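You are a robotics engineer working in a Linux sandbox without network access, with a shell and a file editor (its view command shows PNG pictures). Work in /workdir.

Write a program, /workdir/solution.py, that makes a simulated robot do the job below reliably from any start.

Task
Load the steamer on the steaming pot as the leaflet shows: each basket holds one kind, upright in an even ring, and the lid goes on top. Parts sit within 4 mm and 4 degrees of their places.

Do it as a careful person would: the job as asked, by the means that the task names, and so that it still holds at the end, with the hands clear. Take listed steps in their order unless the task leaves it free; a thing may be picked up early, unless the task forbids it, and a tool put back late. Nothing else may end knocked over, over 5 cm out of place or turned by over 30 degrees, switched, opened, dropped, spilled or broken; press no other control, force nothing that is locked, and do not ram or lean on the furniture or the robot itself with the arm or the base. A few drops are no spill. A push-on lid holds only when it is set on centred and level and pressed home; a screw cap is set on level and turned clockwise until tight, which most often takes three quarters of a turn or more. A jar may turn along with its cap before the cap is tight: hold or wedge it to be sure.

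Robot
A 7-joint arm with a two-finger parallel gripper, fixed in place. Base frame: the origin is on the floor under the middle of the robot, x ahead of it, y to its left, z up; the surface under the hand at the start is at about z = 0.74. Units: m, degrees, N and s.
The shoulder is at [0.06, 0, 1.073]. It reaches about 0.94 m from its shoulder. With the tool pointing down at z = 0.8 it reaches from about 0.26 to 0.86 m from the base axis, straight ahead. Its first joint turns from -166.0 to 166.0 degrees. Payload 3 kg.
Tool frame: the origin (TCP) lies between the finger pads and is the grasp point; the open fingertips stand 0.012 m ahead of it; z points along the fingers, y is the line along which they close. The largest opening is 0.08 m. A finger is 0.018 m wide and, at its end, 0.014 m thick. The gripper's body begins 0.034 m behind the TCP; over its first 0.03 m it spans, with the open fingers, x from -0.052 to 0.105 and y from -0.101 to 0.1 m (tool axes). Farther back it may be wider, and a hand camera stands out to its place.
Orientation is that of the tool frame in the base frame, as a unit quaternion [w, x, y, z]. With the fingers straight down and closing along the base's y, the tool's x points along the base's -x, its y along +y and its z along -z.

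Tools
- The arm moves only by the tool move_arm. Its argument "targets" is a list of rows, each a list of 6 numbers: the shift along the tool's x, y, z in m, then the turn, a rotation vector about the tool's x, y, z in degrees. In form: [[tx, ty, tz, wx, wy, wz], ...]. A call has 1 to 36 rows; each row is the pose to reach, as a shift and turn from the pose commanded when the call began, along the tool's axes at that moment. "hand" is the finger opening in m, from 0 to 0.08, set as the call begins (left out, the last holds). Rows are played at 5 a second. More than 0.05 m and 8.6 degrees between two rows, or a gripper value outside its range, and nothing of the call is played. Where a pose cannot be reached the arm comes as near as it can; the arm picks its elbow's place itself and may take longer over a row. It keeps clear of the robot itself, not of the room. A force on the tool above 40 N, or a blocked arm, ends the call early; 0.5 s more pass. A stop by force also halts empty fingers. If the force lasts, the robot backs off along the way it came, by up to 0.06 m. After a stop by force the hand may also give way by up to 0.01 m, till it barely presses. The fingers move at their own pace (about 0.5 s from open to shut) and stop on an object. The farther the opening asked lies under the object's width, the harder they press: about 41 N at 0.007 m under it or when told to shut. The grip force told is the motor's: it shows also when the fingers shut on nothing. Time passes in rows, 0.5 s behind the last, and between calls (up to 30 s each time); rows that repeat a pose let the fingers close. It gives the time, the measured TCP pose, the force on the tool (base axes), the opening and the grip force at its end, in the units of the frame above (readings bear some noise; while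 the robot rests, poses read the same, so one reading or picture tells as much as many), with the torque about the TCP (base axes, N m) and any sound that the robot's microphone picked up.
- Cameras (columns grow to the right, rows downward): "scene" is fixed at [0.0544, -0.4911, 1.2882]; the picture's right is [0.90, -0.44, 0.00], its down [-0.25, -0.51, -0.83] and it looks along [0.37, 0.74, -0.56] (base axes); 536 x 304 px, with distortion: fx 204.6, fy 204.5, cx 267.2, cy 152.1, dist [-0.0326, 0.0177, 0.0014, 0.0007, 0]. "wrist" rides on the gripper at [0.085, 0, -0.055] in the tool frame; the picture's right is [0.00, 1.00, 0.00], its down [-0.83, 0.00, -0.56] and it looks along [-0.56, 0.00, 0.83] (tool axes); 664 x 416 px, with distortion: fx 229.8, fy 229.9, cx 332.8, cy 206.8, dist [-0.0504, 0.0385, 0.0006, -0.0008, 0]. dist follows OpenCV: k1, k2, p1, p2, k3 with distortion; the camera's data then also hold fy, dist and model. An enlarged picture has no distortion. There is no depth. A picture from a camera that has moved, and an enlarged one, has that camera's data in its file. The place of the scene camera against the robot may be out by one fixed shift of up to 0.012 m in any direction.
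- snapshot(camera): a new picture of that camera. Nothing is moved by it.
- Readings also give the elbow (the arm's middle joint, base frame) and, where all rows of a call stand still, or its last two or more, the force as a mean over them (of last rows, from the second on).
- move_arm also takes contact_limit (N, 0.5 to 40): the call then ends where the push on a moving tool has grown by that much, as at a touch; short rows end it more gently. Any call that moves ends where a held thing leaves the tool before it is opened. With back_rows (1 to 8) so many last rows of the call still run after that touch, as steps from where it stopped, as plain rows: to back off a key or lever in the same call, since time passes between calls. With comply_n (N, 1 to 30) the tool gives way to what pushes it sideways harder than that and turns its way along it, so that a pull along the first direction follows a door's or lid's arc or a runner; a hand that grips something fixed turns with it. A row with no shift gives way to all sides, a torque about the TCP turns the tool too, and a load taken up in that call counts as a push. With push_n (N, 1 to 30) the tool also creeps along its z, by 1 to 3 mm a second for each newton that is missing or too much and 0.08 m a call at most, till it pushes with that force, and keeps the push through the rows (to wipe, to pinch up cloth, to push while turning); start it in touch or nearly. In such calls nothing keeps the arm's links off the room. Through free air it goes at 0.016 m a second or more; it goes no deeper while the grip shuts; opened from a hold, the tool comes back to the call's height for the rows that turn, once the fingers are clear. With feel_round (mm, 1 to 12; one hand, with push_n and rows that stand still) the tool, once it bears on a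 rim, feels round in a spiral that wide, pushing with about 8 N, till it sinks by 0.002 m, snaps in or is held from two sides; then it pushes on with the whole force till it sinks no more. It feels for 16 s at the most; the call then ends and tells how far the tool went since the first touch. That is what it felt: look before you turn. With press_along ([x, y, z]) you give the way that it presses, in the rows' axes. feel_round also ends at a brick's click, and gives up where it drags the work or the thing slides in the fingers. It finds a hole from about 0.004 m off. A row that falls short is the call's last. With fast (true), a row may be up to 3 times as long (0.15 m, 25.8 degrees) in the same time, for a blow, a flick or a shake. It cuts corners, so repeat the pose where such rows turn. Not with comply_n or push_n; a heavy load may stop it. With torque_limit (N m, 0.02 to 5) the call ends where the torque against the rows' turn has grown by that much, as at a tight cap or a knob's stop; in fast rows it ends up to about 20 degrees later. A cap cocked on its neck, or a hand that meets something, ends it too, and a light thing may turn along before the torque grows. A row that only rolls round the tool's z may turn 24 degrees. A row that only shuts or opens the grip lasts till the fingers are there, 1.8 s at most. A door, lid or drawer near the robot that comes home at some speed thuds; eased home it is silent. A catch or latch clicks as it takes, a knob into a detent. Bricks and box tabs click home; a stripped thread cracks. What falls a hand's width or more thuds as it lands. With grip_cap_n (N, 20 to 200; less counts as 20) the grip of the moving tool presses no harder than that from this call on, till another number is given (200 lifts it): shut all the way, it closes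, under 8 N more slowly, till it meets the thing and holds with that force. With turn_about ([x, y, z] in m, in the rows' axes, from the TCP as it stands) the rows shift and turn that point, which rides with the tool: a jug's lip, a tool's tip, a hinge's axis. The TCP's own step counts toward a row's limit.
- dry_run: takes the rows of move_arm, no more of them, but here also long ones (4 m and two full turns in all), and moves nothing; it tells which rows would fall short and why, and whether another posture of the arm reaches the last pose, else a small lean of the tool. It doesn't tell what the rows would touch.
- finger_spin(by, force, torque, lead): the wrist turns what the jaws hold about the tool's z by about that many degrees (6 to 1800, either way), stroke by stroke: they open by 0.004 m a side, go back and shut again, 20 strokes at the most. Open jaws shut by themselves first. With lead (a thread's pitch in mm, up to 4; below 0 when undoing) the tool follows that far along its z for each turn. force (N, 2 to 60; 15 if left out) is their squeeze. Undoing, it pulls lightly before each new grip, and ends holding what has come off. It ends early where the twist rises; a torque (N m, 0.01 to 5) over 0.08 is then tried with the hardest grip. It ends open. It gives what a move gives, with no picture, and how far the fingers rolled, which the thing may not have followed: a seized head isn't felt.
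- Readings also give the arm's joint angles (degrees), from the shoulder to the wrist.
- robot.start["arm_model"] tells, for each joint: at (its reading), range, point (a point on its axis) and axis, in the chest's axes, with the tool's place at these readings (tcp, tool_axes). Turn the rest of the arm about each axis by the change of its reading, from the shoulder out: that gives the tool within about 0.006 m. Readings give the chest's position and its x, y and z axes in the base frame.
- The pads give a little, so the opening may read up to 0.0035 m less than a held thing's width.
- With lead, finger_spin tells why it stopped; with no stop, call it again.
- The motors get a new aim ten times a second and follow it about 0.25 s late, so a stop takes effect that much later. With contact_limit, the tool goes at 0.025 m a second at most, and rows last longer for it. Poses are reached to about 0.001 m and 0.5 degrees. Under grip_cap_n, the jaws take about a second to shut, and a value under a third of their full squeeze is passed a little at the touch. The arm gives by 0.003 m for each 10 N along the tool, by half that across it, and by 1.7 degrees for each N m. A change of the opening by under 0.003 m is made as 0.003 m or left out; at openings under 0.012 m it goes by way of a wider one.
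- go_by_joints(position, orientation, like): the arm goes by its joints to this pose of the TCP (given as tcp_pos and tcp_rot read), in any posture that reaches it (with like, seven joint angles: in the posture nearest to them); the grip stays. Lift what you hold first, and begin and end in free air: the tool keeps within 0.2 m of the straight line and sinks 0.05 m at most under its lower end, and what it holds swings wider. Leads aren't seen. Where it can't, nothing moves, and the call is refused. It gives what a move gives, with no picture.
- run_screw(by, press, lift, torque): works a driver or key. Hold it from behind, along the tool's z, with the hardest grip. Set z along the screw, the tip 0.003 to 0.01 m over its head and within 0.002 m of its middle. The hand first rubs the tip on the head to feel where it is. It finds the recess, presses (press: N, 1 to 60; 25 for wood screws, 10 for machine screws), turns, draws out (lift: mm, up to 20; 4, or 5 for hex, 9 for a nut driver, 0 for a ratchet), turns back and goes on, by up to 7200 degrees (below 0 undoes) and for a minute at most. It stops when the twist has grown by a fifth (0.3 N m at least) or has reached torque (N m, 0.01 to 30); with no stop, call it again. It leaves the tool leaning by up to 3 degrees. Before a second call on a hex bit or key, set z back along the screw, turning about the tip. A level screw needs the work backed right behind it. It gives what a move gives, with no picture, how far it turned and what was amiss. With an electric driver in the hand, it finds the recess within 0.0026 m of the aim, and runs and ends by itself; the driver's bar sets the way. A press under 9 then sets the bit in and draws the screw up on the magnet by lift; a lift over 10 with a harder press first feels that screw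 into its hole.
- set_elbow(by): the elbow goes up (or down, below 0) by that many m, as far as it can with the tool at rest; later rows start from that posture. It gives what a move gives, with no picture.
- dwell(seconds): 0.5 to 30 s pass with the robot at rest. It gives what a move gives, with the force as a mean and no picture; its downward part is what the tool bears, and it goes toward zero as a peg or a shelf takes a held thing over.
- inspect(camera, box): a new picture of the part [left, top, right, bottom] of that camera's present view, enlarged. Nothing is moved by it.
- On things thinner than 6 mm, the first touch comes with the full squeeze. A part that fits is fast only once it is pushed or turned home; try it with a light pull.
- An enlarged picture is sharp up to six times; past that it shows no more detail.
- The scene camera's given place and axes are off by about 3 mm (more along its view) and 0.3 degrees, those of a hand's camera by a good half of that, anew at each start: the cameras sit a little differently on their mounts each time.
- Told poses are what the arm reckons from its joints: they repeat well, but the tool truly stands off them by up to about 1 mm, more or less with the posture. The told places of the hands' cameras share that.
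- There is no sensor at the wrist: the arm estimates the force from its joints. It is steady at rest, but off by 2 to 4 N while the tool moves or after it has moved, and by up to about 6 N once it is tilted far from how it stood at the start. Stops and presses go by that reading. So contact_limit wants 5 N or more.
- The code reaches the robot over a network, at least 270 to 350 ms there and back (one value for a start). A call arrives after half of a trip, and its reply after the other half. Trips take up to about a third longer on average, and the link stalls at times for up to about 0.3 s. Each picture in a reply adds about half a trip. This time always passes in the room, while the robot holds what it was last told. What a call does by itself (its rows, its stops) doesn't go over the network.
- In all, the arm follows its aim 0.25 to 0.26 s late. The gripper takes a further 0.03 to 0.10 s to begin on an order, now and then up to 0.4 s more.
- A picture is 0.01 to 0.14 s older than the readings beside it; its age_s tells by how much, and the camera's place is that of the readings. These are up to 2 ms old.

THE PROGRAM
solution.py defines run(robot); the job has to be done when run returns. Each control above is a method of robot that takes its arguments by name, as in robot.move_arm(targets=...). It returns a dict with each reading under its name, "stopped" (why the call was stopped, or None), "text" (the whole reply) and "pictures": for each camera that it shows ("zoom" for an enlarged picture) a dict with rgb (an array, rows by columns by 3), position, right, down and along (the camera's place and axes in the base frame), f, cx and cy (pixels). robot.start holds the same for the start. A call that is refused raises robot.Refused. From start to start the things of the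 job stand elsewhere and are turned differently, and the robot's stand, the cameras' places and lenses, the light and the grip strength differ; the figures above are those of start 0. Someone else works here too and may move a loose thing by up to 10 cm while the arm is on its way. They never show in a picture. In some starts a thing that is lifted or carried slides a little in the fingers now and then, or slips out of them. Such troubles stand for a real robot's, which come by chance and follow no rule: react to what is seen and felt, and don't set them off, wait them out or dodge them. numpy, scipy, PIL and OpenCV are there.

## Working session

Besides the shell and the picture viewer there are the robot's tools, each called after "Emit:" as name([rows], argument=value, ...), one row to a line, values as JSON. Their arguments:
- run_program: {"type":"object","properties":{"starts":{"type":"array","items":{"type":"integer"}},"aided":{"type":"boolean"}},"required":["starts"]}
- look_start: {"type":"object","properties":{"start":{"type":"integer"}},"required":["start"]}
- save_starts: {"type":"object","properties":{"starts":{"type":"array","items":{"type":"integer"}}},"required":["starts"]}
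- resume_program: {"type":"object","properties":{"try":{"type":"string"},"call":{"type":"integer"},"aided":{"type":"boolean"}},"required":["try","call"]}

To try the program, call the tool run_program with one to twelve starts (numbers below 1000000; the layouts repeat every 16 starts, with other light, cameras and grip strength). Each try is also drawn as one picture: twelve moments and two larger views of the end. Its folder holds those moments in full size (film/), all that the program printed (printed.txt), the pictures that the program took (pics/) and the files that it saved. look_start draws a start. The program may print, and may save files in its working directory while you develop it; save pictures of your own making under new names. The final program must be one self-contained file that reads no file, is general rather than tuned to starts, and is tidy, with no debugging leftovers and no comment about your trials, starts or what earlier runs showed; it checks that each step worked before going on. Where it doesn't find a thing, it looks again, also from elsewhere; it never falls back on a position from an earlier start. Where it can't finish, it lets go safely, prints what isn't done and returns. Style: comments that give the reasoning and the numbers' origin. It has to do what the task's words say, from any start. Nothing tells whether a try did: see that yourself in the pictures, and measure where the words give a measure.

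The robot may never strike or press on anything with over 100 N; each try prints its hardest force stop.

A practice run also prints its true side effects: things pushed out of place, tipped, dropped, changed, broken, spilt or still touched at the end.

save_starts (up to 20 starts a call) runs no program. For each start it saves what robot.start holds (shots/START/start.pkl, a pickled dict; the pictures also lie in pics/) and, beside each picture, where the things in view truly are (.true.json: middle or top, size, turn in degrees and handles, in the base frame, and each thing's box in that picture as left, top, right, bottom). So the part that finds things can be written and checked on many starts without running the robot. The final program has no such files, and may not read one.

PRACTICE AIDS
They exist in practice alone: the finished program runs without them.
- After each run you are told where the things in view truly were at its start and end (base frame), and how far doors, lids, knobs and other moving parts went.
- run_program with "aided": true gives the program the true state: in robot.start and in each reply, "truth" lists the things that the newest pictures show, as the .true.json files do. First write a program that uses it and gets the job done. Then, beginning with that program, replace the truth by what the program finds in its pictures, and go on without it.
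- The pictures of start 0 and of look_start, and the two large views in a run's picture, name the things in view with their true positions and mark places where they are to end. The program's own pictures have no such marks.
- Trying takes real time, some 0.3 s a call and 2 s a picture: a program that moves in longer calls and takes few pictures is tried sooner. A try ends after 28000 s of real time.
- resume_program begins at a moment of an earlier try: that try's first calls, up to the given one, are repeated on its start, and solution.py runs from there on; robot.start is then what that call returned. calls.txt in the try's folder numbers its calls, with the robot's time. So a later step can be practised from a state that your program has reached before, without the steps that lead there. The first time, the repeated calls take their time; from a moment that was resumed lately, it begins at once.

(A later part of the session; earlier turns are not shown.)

```bash
cd /workdir && cat src/p4_scene.py
```

```text
# ---------------------------------------------------------------------------------------------
# The table and what stands on it
# ---------------------------------------------------------------------------------------------

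# Maps of the table have cells of 4 mm and cover all that the arm can reach in front and beside it.
CELL = 4 * MM
MAP_CORNER = np.array([-0.3, -1.1, 0.0])
MAP = MAP_CORNER + CELL * np.dstack([*np.mgrid[:350, :550], np.zeros((350, 550))])
MAP_REACH = np.linalg.norm((MAP - SHOULDER)[..., :2], axis=-1)

FAR = 0.08                  # things farther off than this are of no concern to the hand

# The leaflet on its stand, measured in pictures.
LEAFLET_WIDTH, LEAFLET_TOP, LEAFLET_LEAN = 0.43, 0.27, 29.0


def on_map(image, points):
    """A map's values under the points."""
    cells = (points[..., :2] - MAP_CORNER[:2]) / CELL
    return np.nan_to_num(look_up(image.astype(np.float32), cells[..., ::-1]))


def disc(radius, hole=-1.0):
    reach = int(radius / CELL)
    distance = CELL * np.hypot(*np.mgrid[-reach:reach + 1, -reach:reach + 1])
    return ((distance <= radius) & (distance > hole)).astype(np.float32)


def inside(mask, margin):
    return cv2.erode(mask, disc(margin).astype(np.uint8)) > 0


def mean_over(image, kernel):
    return cv2.filter2D(image.astype(np.float32), -1, kernel / kernel.sum())


def peaks(score, least, spacing):
    """The cells where a map is best within that spacing, with their scores, the best first."""
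    score, found = score.copy(), []
    while score.max() > least:
        cell = np.unravel_index(score.argmax(), score.shape)
        found.append((cell, score[cell]))
        cv2.circle(score, (int(cell[1]), int(cell[0])), int(spacing / CELL), 0, -1)
    return found


def largest_patch(mask):
    """The cells of a mask's largest connected patch, once specks and threads are taken off."""
    mask = cv2.morphologyEx(mask.astype(np.uint8), cv2.MORPH_OPEN, np.ones((3, 3)))
    count, labels, sizes, _ = cv2.connectedComponentsWithStats(mask)
    if count < 2:
        raise Setback("the table or the slate is not in the pictures")
    return np.argwhere(labels == 1 + sizes[1:, cv2.CC_STAT_AREA].argmax())


def table_pixels(picture):
    """The table is the largest blue thing in view."""
    colours = picture.colours[np.isfinite(picture.colours[..., 0])]
    blueness = colours[:, 2] - colours[:, 1]
    return colours[blueness > max(0.2, 0.65 * np.percentile(blueness, 95))]


def dumpling_likeness(kind, seen):
    """Seen from above, half of an open dumpling is filling, so its wrapper counts for more."""
    return kind.colour.likeness(seen) * (1.6 if kind is YELLOW else 1)


def dumplings_in(basket, kind, pictures):
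    """Roughly where dumplings of that kind lie in a basket."""
    grid = CELL * np.dstack([*np.mgrid[-22:23, -22:23], np.zeros((45, 45))])
    filled = np.mean([mean_over(dumpling_likeness(kind, picture.sample(
        basket.at(BASKET_FLOOR + 0.02) + grid)), disc(kind.radius)) for picture in pictures], axis=0)
    filled *= np.linalg.norm(grid, axis=-1) < BASKET_INNER - 0.5 * kind.radius
    return [Thing(kind, basket.at(BASKET_FLOOR) + grid[cell], UP)
            for cell, _ in peaks(filled, 0.45, 1.8 * kind.radius)]


@dataclass
class Slab:
    """An upright box: its middle, its bearing and its half sizes."""
    middle: np.ndarray
    turn: float
    half: np.ndarray

    def excess(self, points):
        return np.abs((points - self.middle) @ self.axes.T) - self.half

    @property
    def axes(self):
        return np.array([heading(self.turn), heading(self.turn + 90), UP])

    def distance(self, points):
        return beyond(*np.moveaxis(self.excess(points), -1, 0))

    def hull(self, margin=0.0):
        signs = np.array(list(itertools.product((-1, 1), repeat=3)))
        return self.middle + signs * (self.half + margin) @ self.axes


@dataclass
class Leaflet:
    """The middle of the leaflet's lower edge, and the bearing in which a reader faces it."""
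    foot: np.ndarray
    facing: float

    def distance(self, points):
        right, back, up = np.moveaxis(
            (points - self.foot) @ np.array([heading(self.facing - 90), heading(self.facing), UP]).T, -1, 0)
        lean = np.radians(LEAFLET_LEAN)
        return beyond(up * np.sin(lean) - back * np.cos(lean), np.abs(right) - LEAFLET_WIDTH / 2,
                      np.maximum(up - LEAFLET_TOP, back - 0.25))

    def hull(self, margin=0.0):
        top = LEAFLET_TOP * (UP + np.tan(np.radians(LEAFLET_LEAN)) * heading(self.facing))
        return np.array([self.foot + side * (LEAFLET_WIDTH / 2 + margin) * heading(self.facing - 90) + corner
                         for side in (-1, 1)
                         for corner in (-margin * heading(self.facing), top + margin * UP, top * [1, 1, 0])])


class Survey:
    """Finds things in a sweep of pictures from above, by laying each picture onto level maps."""

    def __init__(self, pictures, height):
        self.height = height
        self.pictures = [picture for picture in pictures if len(table_pixels(picture)) > 8000]
        if not self.pictures:
            raise Setback("the table is not in the pictures")
        for picture in self.pictures:       # even out the exposures: the table gets 4.85
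            picture.colours[..., 0] += 4.85 - np.median(table_pixels(picture)[:, 0])
        views = self.views(0.0)
        self.open_table = np.max([TABLE.likeness(seen) for seen, _ in views], axis=0)
        outline = cv2.convexHull(largest_patch(self.open_table > 0.5)[:, ::-1].astype(np.int32))
        self.table = cv2.fillConvexPoly(np.zeros(MAP.shape[:2], np.uint8), outline, 1)

    def views(self, above):
        """Each picture's colours on a level plane, and a weight that favours steep views."""
        plane = MAP + (self.height + above) * UP
        views = []
        for picture in self.pictures:
            seen = picture.sample(plane)
            steep = unit(picture.origin - plane)[..., 2] ** 4
            views.append((seen, np.where(np.isfinite(seen[..., 0]), steep, 0)))
        return views

    @staticmethod
    def slate_in(seen):
        """The slate is 0.45 darker than the table, and a white bun that much brighter."""
        return SLATE.likeness(seen) * np.nan_to_num(np.clip((4.9 - seen[..., 0]) / 0.15, 0, 1))

    def slate(self):
        views = self.views(SLATE_THICKNESS)
        share = (sum(self.slate_in(seen) * weight for seen, weight in views)
                 / (sum(weight for _, weight in views) + 0.01))
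        cells = largest_patch(cv2.erode(self.table, np.ones((5, 5))) * share > 0.5)
        middle, size, turn = cv2.minAreaRect(cells.astype(np.float32))
        return Slab(MAP_CORNER + np.r_[np.multiply(middle, CELL), self.height], turn,
                    np.r_[np.multiply(size, CELL) / 2, SLATE_THICKNESS])

    def spots(self, above, likeness, radius, least):
        """Places where a disc has some colour, with the table or the slate and no more of that
        colour round it."""
        ring = disc(radius + 22 * MM, radius + 8 * MM)
        total, weights = 0.0, 0.03
        for seen, weight in self.views(above):
            slate = self.slate_in(seen)
            like = likeness(seen) * (1 - slate)
            alone = np.clip(mean_over(TABLE.likeness(seen) + slate, ring) / 0.55, 0, 1) * np.clip(
                1.3 - 2.5 * mean_over(like, ring), 0, 1)
            weight = cv2.erode(weight, disc(0.7 * radius).astype(np.uint8))
            total = total + weight * np.minimum(mean_over(like, disc(radius)), 1) * alone
            weights = weights + weight
        score = cv2.erode(self.table, np.ones((5, 5))) * (MAP_REACH < 1.0) * total / weights
        return [(MAP[cell] + self.height * UP, value)
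                for cell, value in peaks(score, least, min(2.4 * radius, radius + 60 * MM))]

    def dumplings(self, kind, slate):
        def likeness(seen):
            bright = np.nan_to_num(np.clip((seen[..., 0] - 4.85) / 0.25, 0, 1))
            return dumpling_likeness(kind, seen) * (bright if kind is WHITE else 1)

        return [Thing(kind, foot + SLATE_THICKNESS * UP * (slate.distance(foot) <= 0), UP, score=score)
                for foot, score in self.spots(0.02, likeness, kind.radius, 0.45)]

    def bamboo(self):
        """The baskets and the lid; only a basket shows slats."""
        things = []
        for foot, score in self.spots(0.035, BAMBOO.likeness, BASKET.radius, 0.5):
            stripes = max(slat_direction([picture], Thing(BASKET, foot, UP))[1]
                          for picture in sorted(self.pictures, key=lambda p: apart(p.origin, foot))[:5])
            things.append(Thing(BASKET if stripes > 0.05 else LID, foot, UP, score=score))
        return things

    def pot(self, bamboo):
        """The steel disc of the pot's size that stands with the baskets, if there is one."""
        for foot, _ in self.spots(0.045, STEEL.likeness, POT.radius, 0.4):
            if any(0.15 < apart(foot, thing.foot) < 0.4 for thing in bamboo):
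                return Thing(POT, foot, UP)
        return None

    def leaflet(self, pot):
        """The leaflet stands behind the pot; the table shows before its foot and past its ends."""
        half = LEAFLET_WIDTH / 2
        marks = [(side, sign * depth, -sign) for side in np.linspace(-0.9, 0.9, 10) * half
                 for depth in mm(3, 10, 25) for sign in (-1, 1)]
        marks += [(side * (half + sign * depth), 0.008, 2 * sign) for side in (-1, 1)
                  for depth in mm(4, 12, 30) for sign in (-1, 1)]
        right, back, sign = np.array(marks).T

        def feet(trials):
            return pot.foot + trials[:, 1:2] * heading(trials[:, 0]) + trials[:, 2:] * heading(trials[:, 0] - 90)

        def score(trials):
            points = (feet(trials)[:, None] + back[:, None] * heading(trials[:, :1])
                      + right[:, None] * heading(trials[:, :1] - 90))
            return on_map(self.open_table, points) @ sign

        best = search(score, [azimuth(pot.foot), 0.22, 0.0], [50, 0.12, 0.2], count=6000)
        return Leaflet(feet(best[None])[0], best[0])

    def clutter(self, known):
        """Points that fill whatever else stands on the table: a column reaches as high as no
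        picture shows the table, or a known thing, through it."""
        hulls = [thing.hull(15 * MM) for thing in known]
        clear = [np.float32(picture.covered_by(hulls) | cv2.erode(
            np.uint8(TABLE.likeness(picture.colours) > 0.3), np.ones((3, 3)))) for picture in self.pictures]
        # The table's blue side makes its outline up to 30 mm too wide.
        points = MAP[inside(self.table, 0.045)] + self.height * UP
        columns = [np.zeros((1, 3))]
        for _ in range(20):
            points = points + 8 * MM * UP
            for picture, mask in zip(self.pictures, clear):
                points = points[~(look_up(mask, picture.project(points)) > 0.5)] if len(points) else points
            columns.append(points)
        return cKDTree(np.vstack(columns))


class Scene:
    """What is known to stand on the table, and how much room it leaves."""

    def __init__(self):
        self.height = TABLE_HEIGHT
        self.table = self.slate = self.leaflet = self.clutter = None
        self.stack = []         # the pot and what has been set on it for good
        self.loaded = []        # the dumplings in the top basket
        self.loose = []

    def remove(self, thing):
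        self.loose = [other for other in self.loose if other is not thing]
        self.loaded = [other for other in self.loaded if other is not thing]

    def handles(self):
        pot = self.stack[0]
        return Slab(pot.at(HANDLE_HEIGHT), pot.turn, mm(26, 107, 8))

    def room(self, points, without=None):
        """How far each point lies from all but the ground and the one thing left out."""
        middle = points.reshape(-1, 3).mean(axis=0)
        spread = np.linalg.norm(points - middle, axis=-1).max()
        things = [thing for thing in self.stack + self.loaded + self.loose if thing is not without
                  and np.linalg.norm(thing.middle - middle) < spread + 1.2 * thing.kind.radius + FAR]
        clutter = self.clutter.query(points, distance_upper_bound=FAR)[0] - 5 * MM
        return np.min([np.minimum(clutter, FAR)] + [
            thing.distance(points) for thing in [self.leaflet, self.handles(), *things]], axis=0)

    def above_ground(self, points):
        """Height over the table or the slate, whose edges are known to about 3 mm."""
        on_slate = self.slate.excess(points)[..., :2].max(axis=-1) < 3 * MM
        return points[..., 2] - self.height - SLATE_THICKNESS * on_slate

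    def share_seen(self, eye, thing):
        """How much of a dumpling's outline no other thing hides from an eye."""
        sight = unit(eye - thing.middle)
        outline = replace(thing, foot=thing.middle, axis=sight).circle(0.8 * thing.kind.radius, 0, 10)[0]
        rays = outline[:, None] + unit(eye - outline)[:, None] * np.arange(0.005, 0.1, 0.004)[:, None]
        return (self.room(rays, without=thing) > 0).all(axis=1).mean()

    def free_spots(self, start):
        """Level places in easy reach where a dumpling has room all round, with what speaks against
        each: little room, and a long way from the start."""
        points = MAP + self.height * UP
        fit = (inside(self.table, 0.07) & (MAP_REACH > 0.38) & (MAP_REACH < 0.7)
               & (np.abs(self.slate.excess(points)[..., :2].max(axis=-1)) > 0.035)
               & (np.linalg.norm(points - self.stack[0].foot, axis=-1) > 0.21))
        points[..., 2] -= self.above_ground(points)
        room = np.zeros(fit.shape)
        room[fit] = self.room(points[fit] + 0.015 * UP)
        merit = (room > 0.04) * (10 + room / 0.02 - np.linalg.norm(points - start, axis=-1) / 0.15)
        return [(points[cell], merit.max() - value) for cell, value in peaks(merit, 0.0, 0.04)[:12]]
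```

```bash
cd /workdir && sed -n 1,330p src/p5_job.py
```

```text
# ---------------------------------------------------------------------------------------------
# Moving among the things, and looking at them
# ---------------------------------------------------------------------------------------------

APPROACH = 0.05             # the hand comes and goes straight along its fingers for this far
SURVEY_HEIGHT = 1.12        # of the TCP: a hand's width over the leaflet and the finished steamer


class Camera:
    """Takes the wrist camera's pictures and knows its colour cast and its error on its mount."""

    def __init__(self, arm):
        self.arm = arm
        data, tool = arm.robot.start["pictures"]["wrist"], axes_of(arm.pose)
        self.place = (data["position"] - arm.pose[:3]) @ tool
        self.axes = np.array([data["right"], data["down"], data["along"]]) @ tool
        self.focal, self.centre = data["f"], np.array([data["cx"], data["cy"]])
        self.corner = np.array(np.shape(data["rgb"])[1::-1]) - 1
        self.cast = np.zeros(3, np.float32)
        self.mount = np.zeros(6)

    def eye(self, pose):
        return pose[:3] + axes_of(pose) @ self.place

    def pose_to_see(self, point, distance, yaw, pitch, lower):
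        """The pose that shows a point from that distance, so many degrees under the middle row."""
        tool = axes_of(make_pose(point, yaw, pitch))
        sight = heading(lower)[:2] @ self.axes[[2, 1]]
        return make_pose(point - tool @ (distance * sight + self.place), yaw, pitch)

    def picture(self, data):
        """A picture without the fingers and the gripper's front."""
        # The camera's place tells where the arm has settled since its last reading.
        tool = np.array([data["right"], data["down"], data["along"]]).T @ self.axes
        self.arm.pose = pose_from(data["position"] - tool @ self.place, tool, self.arm.pose[3])
        picture = Picture(data, self.arm.pose)
        picture.remount(self.mount)
        picture.colours -= self.cast
        # The fingers are taken 2 mm farther in, where they squeeze what they hold out of shape.
        picture.blank([picture.pose[:3] + piece[piece[:, 2] > -45 * MM] @ axes_of(picture.pose).T
                       for piece in hand_pieces(self.arm.opening - 4 * MM)[:5]], 7)
        return picture

    def snapshot(self):
        return self.picture(self.arm.robot.snapshot(camera="wrist")["pictures"]["wrist"])

    def zoom(self, thing, margin=0.02):
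        """An enlarged picture of a thing and that margin round it."""
        pose = self.arm.pose
        local = (thing.hull(margin) - self.eye(pose)) @ axes_of(pose) @ self.axes.T
        pixels = self.centre + self.focal * local[:, :2] / np.maximum(local[:, 2:], 0.01)
        first = np.clip(pixels.min(axis=0), 0, self.corner - 60)
        last = np.clip(pixels.max(axis=0), first + 60, self.corner)
        box = [int(value) for value in (*first, *last)]
        return self.picture(self.arm.robot.inspect(camera="wrist", box=box)["pictures"]["zoom"])

    def balance(self, pictures):
        """Take the colour cast out of these pictures and all later ones."""
        table = np.vstack([table_pixels(picture) for picture in pictures])
        if not len(table):
            raise Setback("the table is not in the pictures")
        change = np.r_[0.0, np.median(table[:, 1:], axis=0) - TABLE_HUE].astype(np.float32)
        self.cast += change
        for picture in pictures:
            picture.colours -= change


class Worker:
    """The arm, its camera and what it knows of the table."""

    def __init__(self, robot):
        self.arm = Arm(robot)
        self.camera = Camera(self.arm)
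        self.scene = Scene()
        self.held = None        # the part in the hand, in tool axes
        self.source = None      # the pose at which it was taken
        self.surveys = 0
        self.false_alarms = []  # places where a close look did not find what the survey showed

    # -- planning ------------------------------------------------------------------------------

    def room(self, poses, points, without=None):
        """The least room of points that ride with the tool.  The ground's height is known far
        better than the places of things, so a millimetre over it counts as four."""
        poses = np.atleast_2d(poses)
        points = poses[:, None, :3] + points @ axes_of(poses).transpose(0, 2, 1)
        return min(self.scene.room(points, without).min(), 4 * self.scene.above_ground(points).min())

    def arm_fits(self, pose):
        """Whether the joints allow a pose with the forearm and wrist, 0.06 m in radius, clear."""
        joints = self.arm.posture(pose)
        return joints is not None and self.scene.room(np.linspace(joints[3], joints[5], 8)).min() > 0.065

    def cheapest(self, options, trouble):
        """Of (cost, pose, ...) options, the best once the slow trouble(pose, ...) is added."""
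        best, lowest = None, np.inf
        for cost, *option in sorted(options, key=lambda option: option[0]):
            if cost >= lowest:
                break
            cost += trouble(*option)
            if cost < lowest:
                best, lowest = option, cost
        return best

    def tightness(self, pose, points, without=None, least=3 * MM, plenty=15 * MM):
        """What speaks against working at a pose: 0 with plenty of room, 3 with the least."""
        way = [backed(pose, share * APPROACH) for share in (0, 0.4, 1)]
        if not (self.arm_fits(way[0]) and self.arm_fits(way[-1])):
            return np.inf
        room = self.room(way, points, without)
        return 3 * max(plenty - room, 0) / (plenty - least) if room >= least else np.inf

    def turning(self, yaw):
        """A small cost, so that the wrist does not turn more than it has to."""
        return abs(yaw - self.arm.pose[3]) / 300

    def move(self, *poses, **options):
        """A move that has to arrive, and with the held part."""
        why = self.arm.follow(poses, **options)
        if self.held and not self.arm.holding:
            name, self.held = self.held.kind.name, None
            raise Setback(f"the {name} slipped out of the fingers")
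        if why:
            raise Setback(f"the arm stopped: {why}")

    def travel(self, goal):
        """Go to a pose in free air: straight if that way is clear, else over the things."""
        start = self.arm.pose
        points = hand_points(self.arm.opening)
        if self.held:
            points = np.vstack([points, self.held.hull()])
        needed = min(0.02, 0.8 * self.room([start, goal], points))
        routes = [[start, goal]]
        for height in np.arange(max(start[2], goal[2]), SURVEY_HEIGHT + 0.08, 0.03):
            over = [make_pose([*pose[:2], height], pose[3]) for pose in (start, goal)]
            routes.append([start, *map(within_reach, over[:1] + subdivide(over, 0.05, 45)), goal])
        for route in routes:
            path = subdivide(route, 0.015, 8.0) or [goal]
            if self.room(path, points) >= needed and all(map(self.arm_fits, path[1:])):
                self.move(*route[1:])
                self.arm.raise_elbow()
                return
        raise Setback("there is no clear way for the hand")

    # -- looking -------------------------------------------------------------------------------

    def sweep(self, azimuths, radius, yaw):
        """Pictures from above, with the TCP that far out and the hand turned that far from the arm."""
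        pictures = []
        for angle in sorted(azimuths, reverse=azimuth(self.arm.pose) > np.mean(azimuths)):
            # At a pitch of 22 the fingers leave free all that lies straight under the camera.
            self.arm.swing(within_reach(make_pose(
                SHOULDER * [1, 1, 0] + radius * heading(angle) + SURVEY_HEIGHT * UP, angle + yaw, 22)))
            pictures.append(self.camera.snapshot())
            pictures[-1].blank([thing.hull(3 * MM) for thing in self.scene.stack[1:]])
        return pictures

    def rise(self):
        """Take the hand up to where it clears everything."""
        pose = self.arm.pose
        self.move(*map(within_reach, subdivide(
            [pose, make_pose([*pose[:2], SURVEY_HEIGHT], pose[3])], 0.05, 45)))

    def survey(self):
        """Look over the whole table, each time from other places, and note all that is on it."""
        scene = self.scene
        offset = wrap(11.0 * self.surveys, 30.0)
        self.surveys += 1
        self.rise()
        self.arm.hand(0.015)        # nearly shut fingers hide the least
        pictures = self.sweep(np.arange(-90, 91, 30) + offset, 0.56, 0)
        self.camera.balance(pictures)
        # With the hand turned round, the camera stands over the far half of the table.
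        angles = [azimuth(picture.pose) for picture in pictures if len(table_pixels(picture)) > 40000]
        if angles:
            pictures += self.sweep(np.arange(min(angles), max(angles) + 15, 25), 0.6, 180)
        survey = Survey(pictures, scene.height)
        scene.table, scene.slate, bamboo = survey.table, survey.slate(), survey.bamboo()
        open_pot = survey.pot(bamboo) if len(scene.stack) < 2 else None
        if open_pot:
            scene.stack = [open_pot]
        elif not scene.stack:
            raise Setback("the pot is not in the pictures")
        scene.leaflet = scene.leaflet or survey.leaflet(scene.stack[0])
        scene.loose = [thing for thing in bamboo if apart(thing.foot, scene.stack[0].foot) > 0.12]
        large = [scene.leaflet, *scene.stack, *scene.loose]
        scene.loose += [piece for kind in DUMPLINGS for piece in survey.dumplings(kind, scene.slate)
                        if min(thing.distance(piece.middle) for thing in large) > 0]
        for thing in scene.loose:
            thing.score -= 0.3 * sum(apart(thing.foot, place) < 0.015 for place in self.false_alarms)
        scene.clutter = survey.clutter([scene.slate, scene.leaflet, *scene.stack, *scene.loose])
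        self.arm.hand(0.06)
        if open_pot:
            self.measure_pot()

    def measure_pot(self):
        """See the pot from all round; that also shows how the camera sits on its mount."""
        scene, pot = self.scene, self.scene.stack[0]
        pictures = []
        for turn, distance, pitch in ((190, 0.2, 0), (180, 0.3, 25), (100, 0.2, 0), (10, 0.2, 0),
                                      (0, 0.3, 30), (-80, 0.2, 0)):
            self.travel(within_reach(self.camera.pose_to_see(
                pot.at(POT.height), distance, azimuth(pot.foot) + turn, pitch, -8)))
            pictures.append(self.camera.zoom(pot, 0.03))
        mount, found, agreed = calibrate(pictures, pot)
        if agreed < 0.6:
            raise Setback("the pot's rim does not show clearly")
        self.camera.mount = mount
        # The bars' bearing is taken toward the right of one who reads the leaflet.
        right = scene.leaflet.facing - 90
        found.turn = right + wrap(handle_direction(pictures, found) - right, 180)
        scene.stack, scene.height = [found], found.foot[2]

    def two_views(self, thing):
        """Enlarged pictures of a thing from two sides."""
        small = thing.kind in DUMPLINGS
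        # (distance, pitch, degrees under the picture's middle), the best first.  A dumpling's
        # outline tells most from the side; a basket has to be seen down to its floor.
        views = (((0.175, 0, 10), (0.175, 20, 10), (0.23, 0, 0), (0.23, 25, 5), (0.3, 20, 0)) if small
                 else ((0.25, 20, -6), (0.25, 5, 0), (0.32, 20, -6)))
        target = thing.middle if small else thing.at(thing.kind.rims[0][1])
        points = hand_points(self.arm.opening)

        def trouble(pose):
            if not self.arm_fits(pose) or self.room(pose, points) < 0.02:
                return np.inf
            return 6 * (1 - self.scene.share_seen(self.camera.eye(pose), thing)) if small else 0.0

        pictures = []
        for _ in range(2):
            options = []
            for rank, (distance, pitch, lower) in enumerate(views):
                for yaw in yaws_at(target, self.arm.pose[3], 15):
                    pose = self.camera.pose_to_see(target, distance, yaw, pitch, lower)
                    # Lines of sight 55 (35) degrees apart fix the depth as well as the rest.
                    narrow = sum(max((55 if small else 35) - angle_between(
                        unit(self.camera.eye(pose) - target), unit(other.origin - target)), 0)
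                        for other in pictures)
                    options.append((0.4 * rank + self.turning(yaw) + narrow / 12, pose))
            best = self.cheapest(options, trouble)
            if not best:
                raise Setback(f"the {thing.kind.name} cannot be seen from close by")
            self.travel(best[0])
            pictures.append(self.camera.zoom(thing, 0.025))
        return pictures

    def accept(self, thing, found, agreed, least=0.4):
        """Note a new measurement of a thing, if the pictures bear it out."""
        if agreed < least:
            self.false_alarms.append(thing.foot)
            raise Setback(f"the {thing.kind.name} is not where it was")
        thing.foot, thing.axis = found.foot, found.axis

    def measure(self, thing, with_slats=True):
        pictures = self.two_views(thing)
        if thing.kind in DUMPLINGS:
            seen = min(self.scene.share_seen(picture.origin, thing) for picture in pictures)
            self.accept(thing, *find_dumpling(pictures, thing), 0.55 * max(seen, 0.5))
        elif thing.foot[2] < self.scene.height + 0.01:
            self.accept(thing, *find_round(pictures, thing, leeway(35, 35, 3), 1))
        else:
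            self.accept(thing, *find_round(pictures, thing, leeway(12, 12, 8), 7))
        if thing.kind is BASKET and with_slats:
            thing.turn = slat_direction(pictures, thing)[0]
        return pictures

    def confirm(self, thing):
        """A last look on the way in: someone may have moved the thing since it was measured."""
        if thing.kind in DUMPLINGS:
            seen = self.scene.share_seen(self.camera.eye(self.arm.pose), thing)
            if seen < 0.6:
                return
            found, agreed = fit_dumpling([self.camera.zoom(thing)], thing,
                                         near(thing, leeway(1, 1, 0.5), 2))
        else:
            seen = 1.0
            found, agreed = find_round([self.camera.zoom(thing)], thing, leeway(4, 4, 2), 1)
        if agreed < 0.4 * seen or apart(found.middle, thing.middle) > 4 * MM:
            raise Setback(f"the {thing.kind.name} is not where it was")

    def look_at_held(self):
        """See where the part now lies in the hand.  One picture tells little along its line of
        sight, so the part is taken to lie as it was gripped unless that does not suit the picture."""
        pictures = [self.camera.zoom(out_of_tool(self.held, self.arm.pose))]
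        pose, axes = self.arm.pose, axes_of(self.arm.pose)
        guess = out_of_tool(self.held, pose)
        if guess.kind is BASKET:
            # Closing on the curved wall swivels a basket about the grip; its slats show how far.
            swivel = wrap(slat_direction(pictures, guess)[0] - guess.turn, 180)
            guess = out_of_tool(self.held, pose + [0, 0, 0, swivel, 0, 0])
        if guess.kind in DUMPLINGS:
            found, agreed = fit_dumpling(pictures, guess, near(guess, leeway(0.1, 0.1, 0.3, axes), 1))
        else:
            found, agreed = find_round(pictures, guess, leeway(1.5, 1, 4, axes), 2.5)
        if agreed < 0.7:
            slid = leeway(8, 1, 12, axes)
            other, better = (fit_dumpling(pictures, centred(pictures, guess, slid), near(guess, slid / 4, 10))
                             if guess.kind in DUMPLINGS else find_round(pictures, guess, slid, 10))
            if better > agreed + 0.15:
                found, agreed = other, better
        if agreed < 0.35:
            raise Setback(f"the {guess.kind.name} does not show in the hand")
        if found.kind is BASKET:
            found.turn = slat_direction(pictures, found)[0]
        self.held = into_tool(found, pose)
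        return found

    # -- gripping ------------------------------------------------------------------------------

    def close_on(self, kind):
        """A dumpling is pressed by about 1 N for each mm, but the jaws' own play is worth as much:
        where the grip comes out too light, close again, tighter."""
        for tighter in mm(0, 1.5, 3):
            self.arm.hand(kind.grip - tighter)
            if self.arm.reading["grip_force"] > 2.0:
                return
            self.arm.hand(kind.grip + 6 * MM)
        raise Setback(f"the fingers missed the {kind.name}")

    def take(self, thing, grip, opening):
        """Come in along the fingers, looking again on the way, close on the thing and lift it."""
        arm = self.arm
        arm.hand(opening)
        self.travel(backed(grip, APPROACH))
        self.confirm(thing)
        self.move(grip, step=0.01, contact_limit=10)
        self.confirm(thing)
        self.close_on(thing.kind)
        self.held, self.source = into_tool(thing, arm.pose), arm.pose
        if thing.kind in DUMPLINGS:     # closing centres it between the pads
```

```bash
cd /workdir && sed -n 330,620p src/p5_job.py; cat work/dev.py; cat work/mk.sh; cat work/r.py; cat work/ed.py
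```

```text
        if thing.kind in DUMPLINGS:     # closing centres it between the pads
            self.held.foot[1] -= self.held.middle[1]
        self.scene.remove(thing)
        self.move(backed(arm.pose, APPROACH), step=0.015)

    def let_go(self, pose, opening):
        """Lower the held part to a pose of the tool, open and leave.  Gives the part as it was left."""
        self.move(backed(pose, 0.012), step=0.01, contact_limit=10)
        # A touch in the last stretch is the part meeting what it is to stand on.
        self.arm.follow([pose], step=0.004, contact_limit=8)
        thing, self.held = out_of_tool(self.held, self.arm.pose), None
        self.arm.hand(opening)
        self.move(backed(self.arm.pose, APPROACH), step=0.015)
        return thing


# ---------------------------------------------------------------------------------------------
# The job
# ---------------------------------------------------------------------------------------------

# With its fingers at the table, the hand can pitch from -25 (camera down) to 45 degrees.
PITCHES = np.arange(-25, 46, 5.0)
WALL_GRIP = (75.7 * MM, 41 * MM)    # middle of a basket's wall, 15 mm under its rim
KNOB_GRIP = 49 * MM                 # the fingertips stay 3 mm over the lid's dome


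def awkwardness(piece, tilt):
    """What speaks against letting a dumpling go at that tilt.  Within its tipping angle it
    rights itself; beyond that it is best left lying as it lay."""
    return np.where(tilt < piece.kind.tipping, tilt / 12, 8 + np.abs(tilt - piece.tilt) / 12)


def tilts_at_pitches(axis):
    """The tilts of an axis that rides with the tool, at each of PITCHES."""
    return np.array([angle_between(axes_of(make_pose(UP, 0, pitch)) @ axis, UP) for pitch in PITCHES])


class Job(Worker):
    """The leaflet's steps."""

    # -- dumplings -----------------------------------------------------------------------------

    def plan_grip(self, piece, pitches=PITCHES):
        """The best (pose, opening) at which to take a dumpling so that it can be stood upright."""
        kind, options = piece.kind, []
        for yaw, pitch in itertools.product(yaws_at(piece.foot, bearing(piece.axis), 10), pitches):
            pose = make_pose(piece.at(kind.waist if piece.tilt < 60 else kind.height / 2.4), yaw, pitch)
            axis = piece.axis @ axes_of(pose)
            if abs(axis[1]) > 0.25:         # the pads have to meet it square, at its widest
                continue
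            cost = self.turning(yaw) + 4 * abs(axis[1]) + abs(pitch) / 40
            if piece.tilt < UPRIGHT:
                cost += abs(pitch) / 12 + 1.5 * (abs(pitch) > 10)
            else:
                cost += (awkwardness(piece, tilts_at_pitches(axis)) + np.abs(PITCHES) / 40).min()
            # The pads reach 12 mm past the TCP; the waist best lies about halfway there.
            options += [(cost + 0.4 * i + 0.8 * j, backed(pose, back), 2 * kind.radius + spare)
                        for i, back in enumerate(mm(5, 7, 9)) for j, spare in enumerate(mm(14, 6))]
        return self.cheapest(options, lambda pose, opening: self.tightness(
            pose, hand_points(opening), piece, least=1.5 * MM if piece in self.scene.loaded else 3 * MM))

    def take_dumpling(self, piece):
        self.measure(piece)
        plan = self.plan_grip(piece)
        if not plan:
            self.false_alarms.append(piece.foot)
            raise Setback(f"the hand has no room at a {piece.kind.name}")
        self.take(piece, *plan)

    def release_pose(self, spot, yaw, pitch, drop):
        """The pose that holds the dumpling's middle over a spot, its lowest point that far up."""
        piece = out_of_tool(self.held, make_pose(np.zeros(3), yaw, pitch))
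        lowest = piece.foot[2] - piece.extent(-UP)
        return make_pose(spot + drop * UP - [*piece.middle[:2], lowest], yaw, pitch)

    def set_aside(self):
        """Put the held dumpling on a free spot, as nearly upright as the hand can turn it."""
        piece = out_of_tool(self.held, self.arm.pose)
        opening = 2 * piece.kind.radius + 12 * MM
        tilts = tilts_at_pitches(self.held.axis)
        costs = awkwardness(piece, tilts) + np.abs(PITCHES) / 40
        options = []
        for spot, against in self.scene.free_spots(piece.foot):
            for yaw, k in itertools.product(yaws_at(spot, azimuth(spot), 30), np.argsort(costs)[:6]):
                # One that stays lying is best left across the arm, which can pitch farthest so.
                along = abs(heading(yaw) @ heading(azimuth(spot))) * (tilts[k] > piece.kind.tipping)
                pose = self.release_pose(spot, yaw, PITCHES[k], 0.0)
                options += [(costs[k] + against + along + self.turning(yaw) + drop / (4 * MM),
                             shifted(pose, drop * UP)) for drop in mm(1.5, 4, 7)]
        points = hand_points(opening)
        plan = self.cheapest(options, lambda pose: self.tightness(pose, points))
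        if not plan:
            raise Setback(f"there is no free spot for a {piece.kind.name}")
        self.travel(backed(plan[0], APPROACH))
        piece = self.let_go(plan[0], opening)
        self.scene.loose.append(piece)
        return piece

    def set_in_basket(self, place):
        """Stand the held dumpling on its place, with the fingers along the ring."""
        kind = self.held.kind
        opening = 2 * kind.radius + 4 * MM
        pitch = PITCHES[tilts_at_pitches(self.held.axis).argmin()]
        outward = bearing(place - self.scene.stack[-1].foot)
        options = [(self.turning(yaw), self.release_pose(place, yaw, pitch, 1 * MM))
                   for yaw in yaws_at(place, outward, 10)]
        points = hand_points(opening)
        plan = self.cheapest(options, lambda pose: self.tightness(pose, points, least=0.0, plenty=6 * MM))
        if plan:
            self.travel(backed(plan[0], APPROACH))
        if not plan or self.look_at_held().tilt > UPRIGHT:
            return False
        self.scene.loaded.append(self.let_go(self.release_pose(place, *plan[0][3:5], 1 * MM), opening))
        return True

    def bring(self, piece, place):
        """Bring a dumpling to its place; one that cannot be gripped from above, upright, is first
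        stood on a free spot and gripped anew."""
        for _ in range(5):
            self.take_dumpling(piece)
            if piece.tilt < UPRIGHT and abs(self.arm.pose[4]) < 12 and self.set_in_basket(place):
                return
            piece = self.set_aside()
        raise Setback(f"a {piece.kind.name} will not stand up")

    def candidates(self, kind, count):
        """The loose parts of a kind that showed most plainly, no more of them than there can be."""
        found = [thing for thing in self.scene.loose if thing.kind is kind]
        return sorted(found, key=lambda thing: -thing.score)[:count]

    def clear_round_pot(self):
        """Move away the dumplings that the hand could not get at beside the growing steamer."""
        scene, pot = self.scene, self.scene.stack[0]
        for layer, (kind, count) in enumerate(LAYERS):
            for piece in self.candidates(kind, count):
                scene.stack = [pot] + [Thing(BASKET, pot.at(POT.height + i * BASKET.height), UP)
                                       for i in range(layer + 1)]
                hemmed = apart(piece.foot, pot.foot) < 0.15 or (
                    apart(piece.foot, pot.foot) < 0.25 and not self.plan_grip(piece, [0.0]))
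                scene.stack = [pot]
                if hemmed:
                    self.take_dumpling(piece)
                    self.set_aside()

    def look_into_basket(self, kind):
        scene, basket = self.scene, self.scene.stack[-1]
        pictures = self.measure(basket, with_slats=False)
        fits = [find_dumpling(pictures, guess) for guess in dumplings_in(basket, kind, pictures)]
        scene.loaded = [piece for piece, agreed in fits if agreed > 0.3]

    def fill(self, kind, count):
        """Load the top basket, looking after each dumpling whether all stand on their places."""
        scene, basket = self.scene, self.scene.stack[-1]
        corrections = 0
        for _ in range(count + 8):
            self.look_into_basket(kind)
            places = basket.at(BASKET_FLOOR) + RING_RADIUS * heading(
                basket.turn + (np.arange(count) + 0.5) * 360 / count)
            errors = np.array([[np.linalg.norm(piece.foot - place) + piece.tilt * MM for place in places]
                               for piece in scene.loaded]).reshape(-1, count)
            pairs = sorted(zip(*linear_sum_assignment(errors)), key=lambda pair: -errors[pair])
            # Of the 4 mm allowed, half is left for the basket's own error and that of measuring;
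            # a ring that keeps needing help is given more.
            if pairs and errors[pairs[0]] > (2 * MM if corrections < 3 else 3 * MM):
                corrections += 1
                self.bring(scene.loaded[pairs[0][0]], places[pairs[0][1]])
            elif len(pairs) == count:
                return
            else:
                spare = self.candidates(kind, count - len(pairs))
                if not spare:
                    raise Setback(f"a {kind.name} is missing")
                free = min(set(range(count)) - {place for _, place in pairs})
                self.bring(min(spare, key=lambda piece: apart(piece.foot, basket.foot)), places[free])
        raise Setback(f"the ring of {kind.name}s is not even")

    # -- baskets and lid -----------------------------------------------------------------------

    def seat(self, kind):
        """Where the next part belongs: on the pot's axis, as far as the part under it lets it."""
        pot, top = self.scene.stack[0], self.scene.stack[-1]
        foot = top.at(top.kind.height - FOOT_DEPTH)
        foot[:2] += np.clip(pot.foot[:2] - foot[:2], -0.8 * MM, 0.8 * MM)
        return Thing(kind, foot, UP, pot.turn)

    def seating_pose(self, part, pose, seat, turn):
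        """The pose of the tool after the motion that turns the part by that much about the
        vertical, levels it and puts it on its seat."""
        rotation = (Rotation.from_rotvec(turn * UP, degrees=True)
                    * Rotation.from_rotvec(np.cross(part.axis, UP))).as_matrix()
        return pose_from(seat.foot + rotation @ (pose[:3] - part.foot), rotation @ axes_of(pose),
                         pose[3] + turn)

    def move_onto(self, part, seat):
        """Carry a basket by its wall, or the lid by its knob, and set it on its seat."""
        basket = part.kind is BASKET
        opening = 0.03 if basket else 0.05
        points, options = hand_points(opening), []
        for yaw, side in itertools.product(yaws_at(part.foot, 0, 10), (-1, 1) if basket else (0,)):
            axes = Rotation.from_rotvec(np.cross(UP, part.axis)).as_matrix() @ axes_of(make_pose(UP, yaw))
            grip = pose_from(part.at(WALL_GRIP[1] if basket else KNOB_GRIP)
                             + side * WALL_GRIP[0] * axes[:, 1], axes, yaw)
            for end in yaws_at(seat.foot, yaw + (seat.turn - part.turn) * basket, 180 if basket else 30):
                options.append((self.turning(yaw) + abs(end - yaw) / 200, grip,
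                                self.seating_pose(part, grip, seat, end - yaw)))
        plan = self.cheapest(options, lambda *poses: sum(
            self.tightness(pose, points, part, plenty=0.025) for pose in poses))
        if not plan:
            raise Setback(f"the hand has no room at the {part.kind.name}")
        self.take(part, plan[0], opening)
        self.travel(backed(plan[1], 0.6 * APPROACH))
        part = self.look_at_held()
        pose = self.seating_pose(part, self.arm.pose, seat, wrap(seat.turn - part.turn, 180) * basket)
        self.move(shifted(pose, 0.02 * UP))
        part = self.let_go(pose, opening)
        self.scene.loose.append(part)
        return part

    def add_to_stack(self, kind):
        """Set the next basket or the lid on the steamer, again if need be, till it sits true."""
        scene = self.scene
        seat = self.seat(kind)
        left = len(LAYERS) + 1 - len(scene.stack) if kind is BASKET else 1
        spare = self.candidates(kind, left)
        # If one is missing from the table, it was left on the steamer when something went wrong.
        if len(spare) < left:
            spare = [replace(seat)]
            scene.loose += spare
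        part = min(spare, key=lambda thing: apart(thing.foot, seat.foot))
        for attempt in range(5):
            self.measure(part)
            # A third of the 4 mm and 4 degrees allowed, since the dumplings' errors come on top.
            slack = 1.3 if attempt < 3 else 2.5
            if (apart(part.foot, seat.foot) < slack * MM and abs(part.foot[2] - seat.foot[2]) < 2.5 * MM
                    and part.tilt < 2 and (kind is LID or abs(wrap(part.turn - seat.turn, 180)) < slack)):
                part.axis, part.turn = UP, seat.turn + wrap(part.turn - seat.turn, 180)
                scene.remove(part)
                scene.stack.append(part)
                scene.loaded = []
                return
            part = self.move_onto(part, seat)
        raise Setback(f"the {kind.name} will not sit true")

    # -- the whole -----------------------------------------------------------------------------

    def free_hand(self):
        """Draw back, and put down whatever the hand still holds."""
        arm = self.arm
        if not self.held:
            arm.hand(max(arm.opening, 0.02))
        arm.follow([within_reach(backed(arm.pose, 0.6 * APPROACH))], step=0.015)
        if self.held and self.held.kind in DUMPLINGS:
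            self.set_aside()
        elif self.held:
            self.travel(backed(self.source, APPROACH))
            self.let_go(self.source, arm.opening + 0.025)

    def steps(self):
        yield "making room round the pot", self.clear_round_pot
        for number, (kind, count) in enumerate(LAYERS, 1):
            yield f"basket {number}", partial(self.add_to_stack, BASKET)
            yield f"the ring of {count} {kind.name}s", partial(self.fill, kind, count)
        yield "the lid", partial(self.add_to_stack, LID)


def run(robot):
    job = Job(robot)
    steps = list(job.steps())
    setbacks, surveyed = 0, False
    while steps and setbacks < 16:
        try:
            if not surveyed:
                if setbacks:
                    job.free_hand()
                job.survey()
                surveyed = True
            steps[0][1]()
            steps.pop(0)
        except (Setback, robot.Refused) as why:
            print(f"At {steps[0][0]}: {why}; looking again.")
            setbacks, surveyed = setbacks + 1, False
    if steps:
        with contextlib.suppress(Setback, robot.Refused):
            job.free_hand()
        print("Not done: " + ", ".join(name for name, _ in steps) + ".")
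    else:
        print("The steamer is loaded.")


# ---- development log ----
import time as _time, pickle as _pickle, traceback as _tb
_log=open('dev.txt','w',buffering=1); _T0=_time.time(); _state={}
np.set_printoptions(precision=1,suppress=True,linewidth=200)
def _say(*a): print('%6.1f'%_state['arm'].reading['time'] if 'arm' in _state else '', 'c%d p%d'%(_state.get('calls',0),_state.get('pics',0)),*a,file=_log)
def _t(t): return '%s %s tilt %.1f turn %.1f'%(t.kind.name[:6],t.foot*1e3,t.tilt,t.turn)
def _p(p): return str(np.r_[p[:3]*1e3,p[3:]])
def _truth(t):
    T=[x for x in _state.get('truth') or [] if x['name'].split()[-1]==t.kind.name.split()[-1] and (t.kind not in DUMPLINGS or t.kind.name.split()[0] in x['name'])]
    if not T: return ''
    c=t.at(t.kind.height/2); x=min(T,key=lambda x:np.linalg.norm(c-x['centre']))
    return ' | err %s true tilt %s yaw %s'%((c-x['centre'])*1e3,x['tilt'],x['yaw']) if np.linalg.norm(c-x['centre'])<.05 else ''
def _wrap(cls,name,after):
    f=getattr(cls,name) if cls else globals()[name]
    def g(*a,**k):
        r=f(*a,**k); after(r,*a,**k); return r
    if cls: setattr(cls,name,g)
    else: globals()[name]=g
_wrap(Worker,'measure',lambda r,s,t,**k:_say('measure',_t(t),'ag %.2f'%_state['ag'],_truth(t)))
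_wrap(Worker,'confirm',lambda r,s,t:_say(' confirm','ag %.2f'%_state['ag']))
_wrap(None,'agreement',lambda r,*a:_state.update(ag=r))
_wrap(Worker,'look_at_held',lambda r,s:_say(' held: mid',s.held.middle*1e3,'axis',s.held.axis*57.3,_t(r),'ag %.2f'%_state['ag'],'F',s.arm.reading['grip_force'],_truth(r)))
_wrap(Worker,'take',lambda r,s,t,g,o:_say(' took',_p(g),'open %.0f gap %.1f F %.1f'%(o*1e3,s.arm.opening*1e3,s.arm.reading['grip_force']),'Fs',_state.pop('Fs',''),'mid',s.held.middle*1e3,'J',s.arm.reading['joint angles']))
_wrap(Worker,'let_go',lambda r,s,p,o:_say(' let go',_p(p),_t(r),_truth(r)))
_wrap(Worker,'survey',lambda r,s:_say('SURVEY h %.1f mount'%(s.scene.height*1e3),s.camera.mount*1e3,_t(s.scene.stack[0]),_truth(s.scene.stack[0]),'\n   '+' '.join('%s(%.0f,%.0f)%.2f'%(t.kind.name[0],*t.foot[:2]*1e3,t.score) for t in s.scene.loose),len(s.scene.clutter.data)))
def _ring(r,s,kind):
    b=s.scene.stack[-1]; n=dict(LAYERS)[kind]; P=b.at(BASKET_FLOOR)+RING_RADIUS*heading(b.turn+(np.arange(n)+.5)*360/n)
    _say('RING',' '.join('%s t%.0f'%((t.foot-min(P,key=lambda p:apart(p,t.foot)))*1e3,t.tilt) for t in s.scene.loaded))
_wrap(Job,'look_into_basket',_ring)
_wrap(Job,'add_to_stack',lambda r,s,k:_say('STACKED',(s.scene.stack[-1].foot-s.scene.stack[0].foot)*1e3,'turn %.1f'%(s.scene.stack[-1].turn-s.scene.stack[0].turn)))
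def _tail(t): return repr('|'.join(l for l in t.split('\n')[8:] if not l.startswith(('joints allow','chest','elbow','joint angles')))[:300])
def _fol(r,s,poses,**k):
    if r: _say('STOP',r,'goal',_p(poses[-1]),'at',_p(s.pose),s.reading['joint angles'],s.reading['force'],_tail(s.reading['text']))
_wrap(Arm,'follow',_fol)
_wrap(Setback,'__init__',lambda r,s,*a:_say('SETBACK',*a,'ag %.2f'%_state.get('ag',0)))
_wrap(Arm,'__init__',lambda r,s,robot:_state.update(arm=s))
class _Robot:
    def __init__(s,r): s.r=r; s.start=r.start; s.Refused=r.Refused
    def __getattr__(s,n):
        def g(**k):
            r=getattr(s.r,n)(**k); _state['calls']=_state.get('calls',0)+1; _state['pics']=_state.get('pics',0)+(n in('snapshot','inspect'))
            if n=='move_arm' and k.get('hand',1)<.0375 and r['grip_force']>.15: _state.setdefault('Fs',[]).append(r['grip_force'])
            if r.get('stopped'): _say('stopped',r['stopped'][:60],'F',r['grip_force'],'gap',r['finger_gap'])
            if r.get('truth'): _state['truth']=r['truth']
            if 'sound' in r['text'].lower() or 'heard' in r['text'].lower(): _say('SOUND',repr(r['text'][-200:]))
            return r
        return g
_run=run
def run(robot):
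    try: _run(_Robot(robot))
    except Exception: _say(_tb.format_exc()); print(_tb.format_exc()[-600:])
    print('real %.0f'%(_time.time()-_T0))
cd /workdir; if [ "$1" = final ]; then cat src/p*.py > solution.py; else cat src/p*.py work/dev.py > solution.py; fi; python3 -m py_compile solution.py && wc -l solution.py; rm -rf __pycache__
exec(open('/workdir/work/h.py').read())
import json,re
from pv import pics,grid
def data(path):
    p=json.load(open(path.replace('.png','.json'))); p['rgb']=cv2.imread(path)[:,:,::-1].copy(); return p
class Run:
    def __init__(s,name,mount=np.zeros(6)):
        s.name=name; s.files=pics(name); s.mount=np.array(mount)
        st=pickle.load(open('/workdir/shots/%s/start.pkl'%name.split('start')[1],'rb'))
        class Rb: start=st
        s.arm=Arm(Rb); s.cam=Camera(s.arm)
        t=np.vstack([table_pixels(Picture(data(f),np.zeros(6))) for f in s.files[:6]])
        s.cast=np.r_[0,np.median(t[:,1:],0)-TABLE_HUE].astype(np.float32)
    def pic(s,n):
        d=data(s.files[n-1]); P=Picture(d,np.zeros(6)); u,_,v=np.linalg.svd(P.told_axes.T@s.cam.axes); tool=u@v
        P.pose=pose_from(P.told_origin-tool@s.cam.place,tool,0); P.remount(s.mount); P.colours-=s.cast; P.rgb=d['rgb']; return P
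def vec(s): return np.array([float(x) for x in s.split()])
def sub(path,old,new,count=1):
    path='/workdir/src/'+path if not path.startswith('work') else '/workdir/'+path
    s=open(path).read()
    assert s.count(old)>=1,('missing',old[:70])
    assert count!=1 or s.count(old)==1,('many',old[:70])
    open(path,'w').write(s.replace(old,new))
def between(path,start,end,new):
    path='/workdir/src/'+path
    s=open(path).read(); i=s.index(start); j=s.index(end,i) if end else len(s)
    open(path,'w').write(s[:i]+new+s[j:])
H,A,S,C,J='p1_head.py','p2_arm.py','p3_see.py','p4_scene.py','p5_job.py'
```

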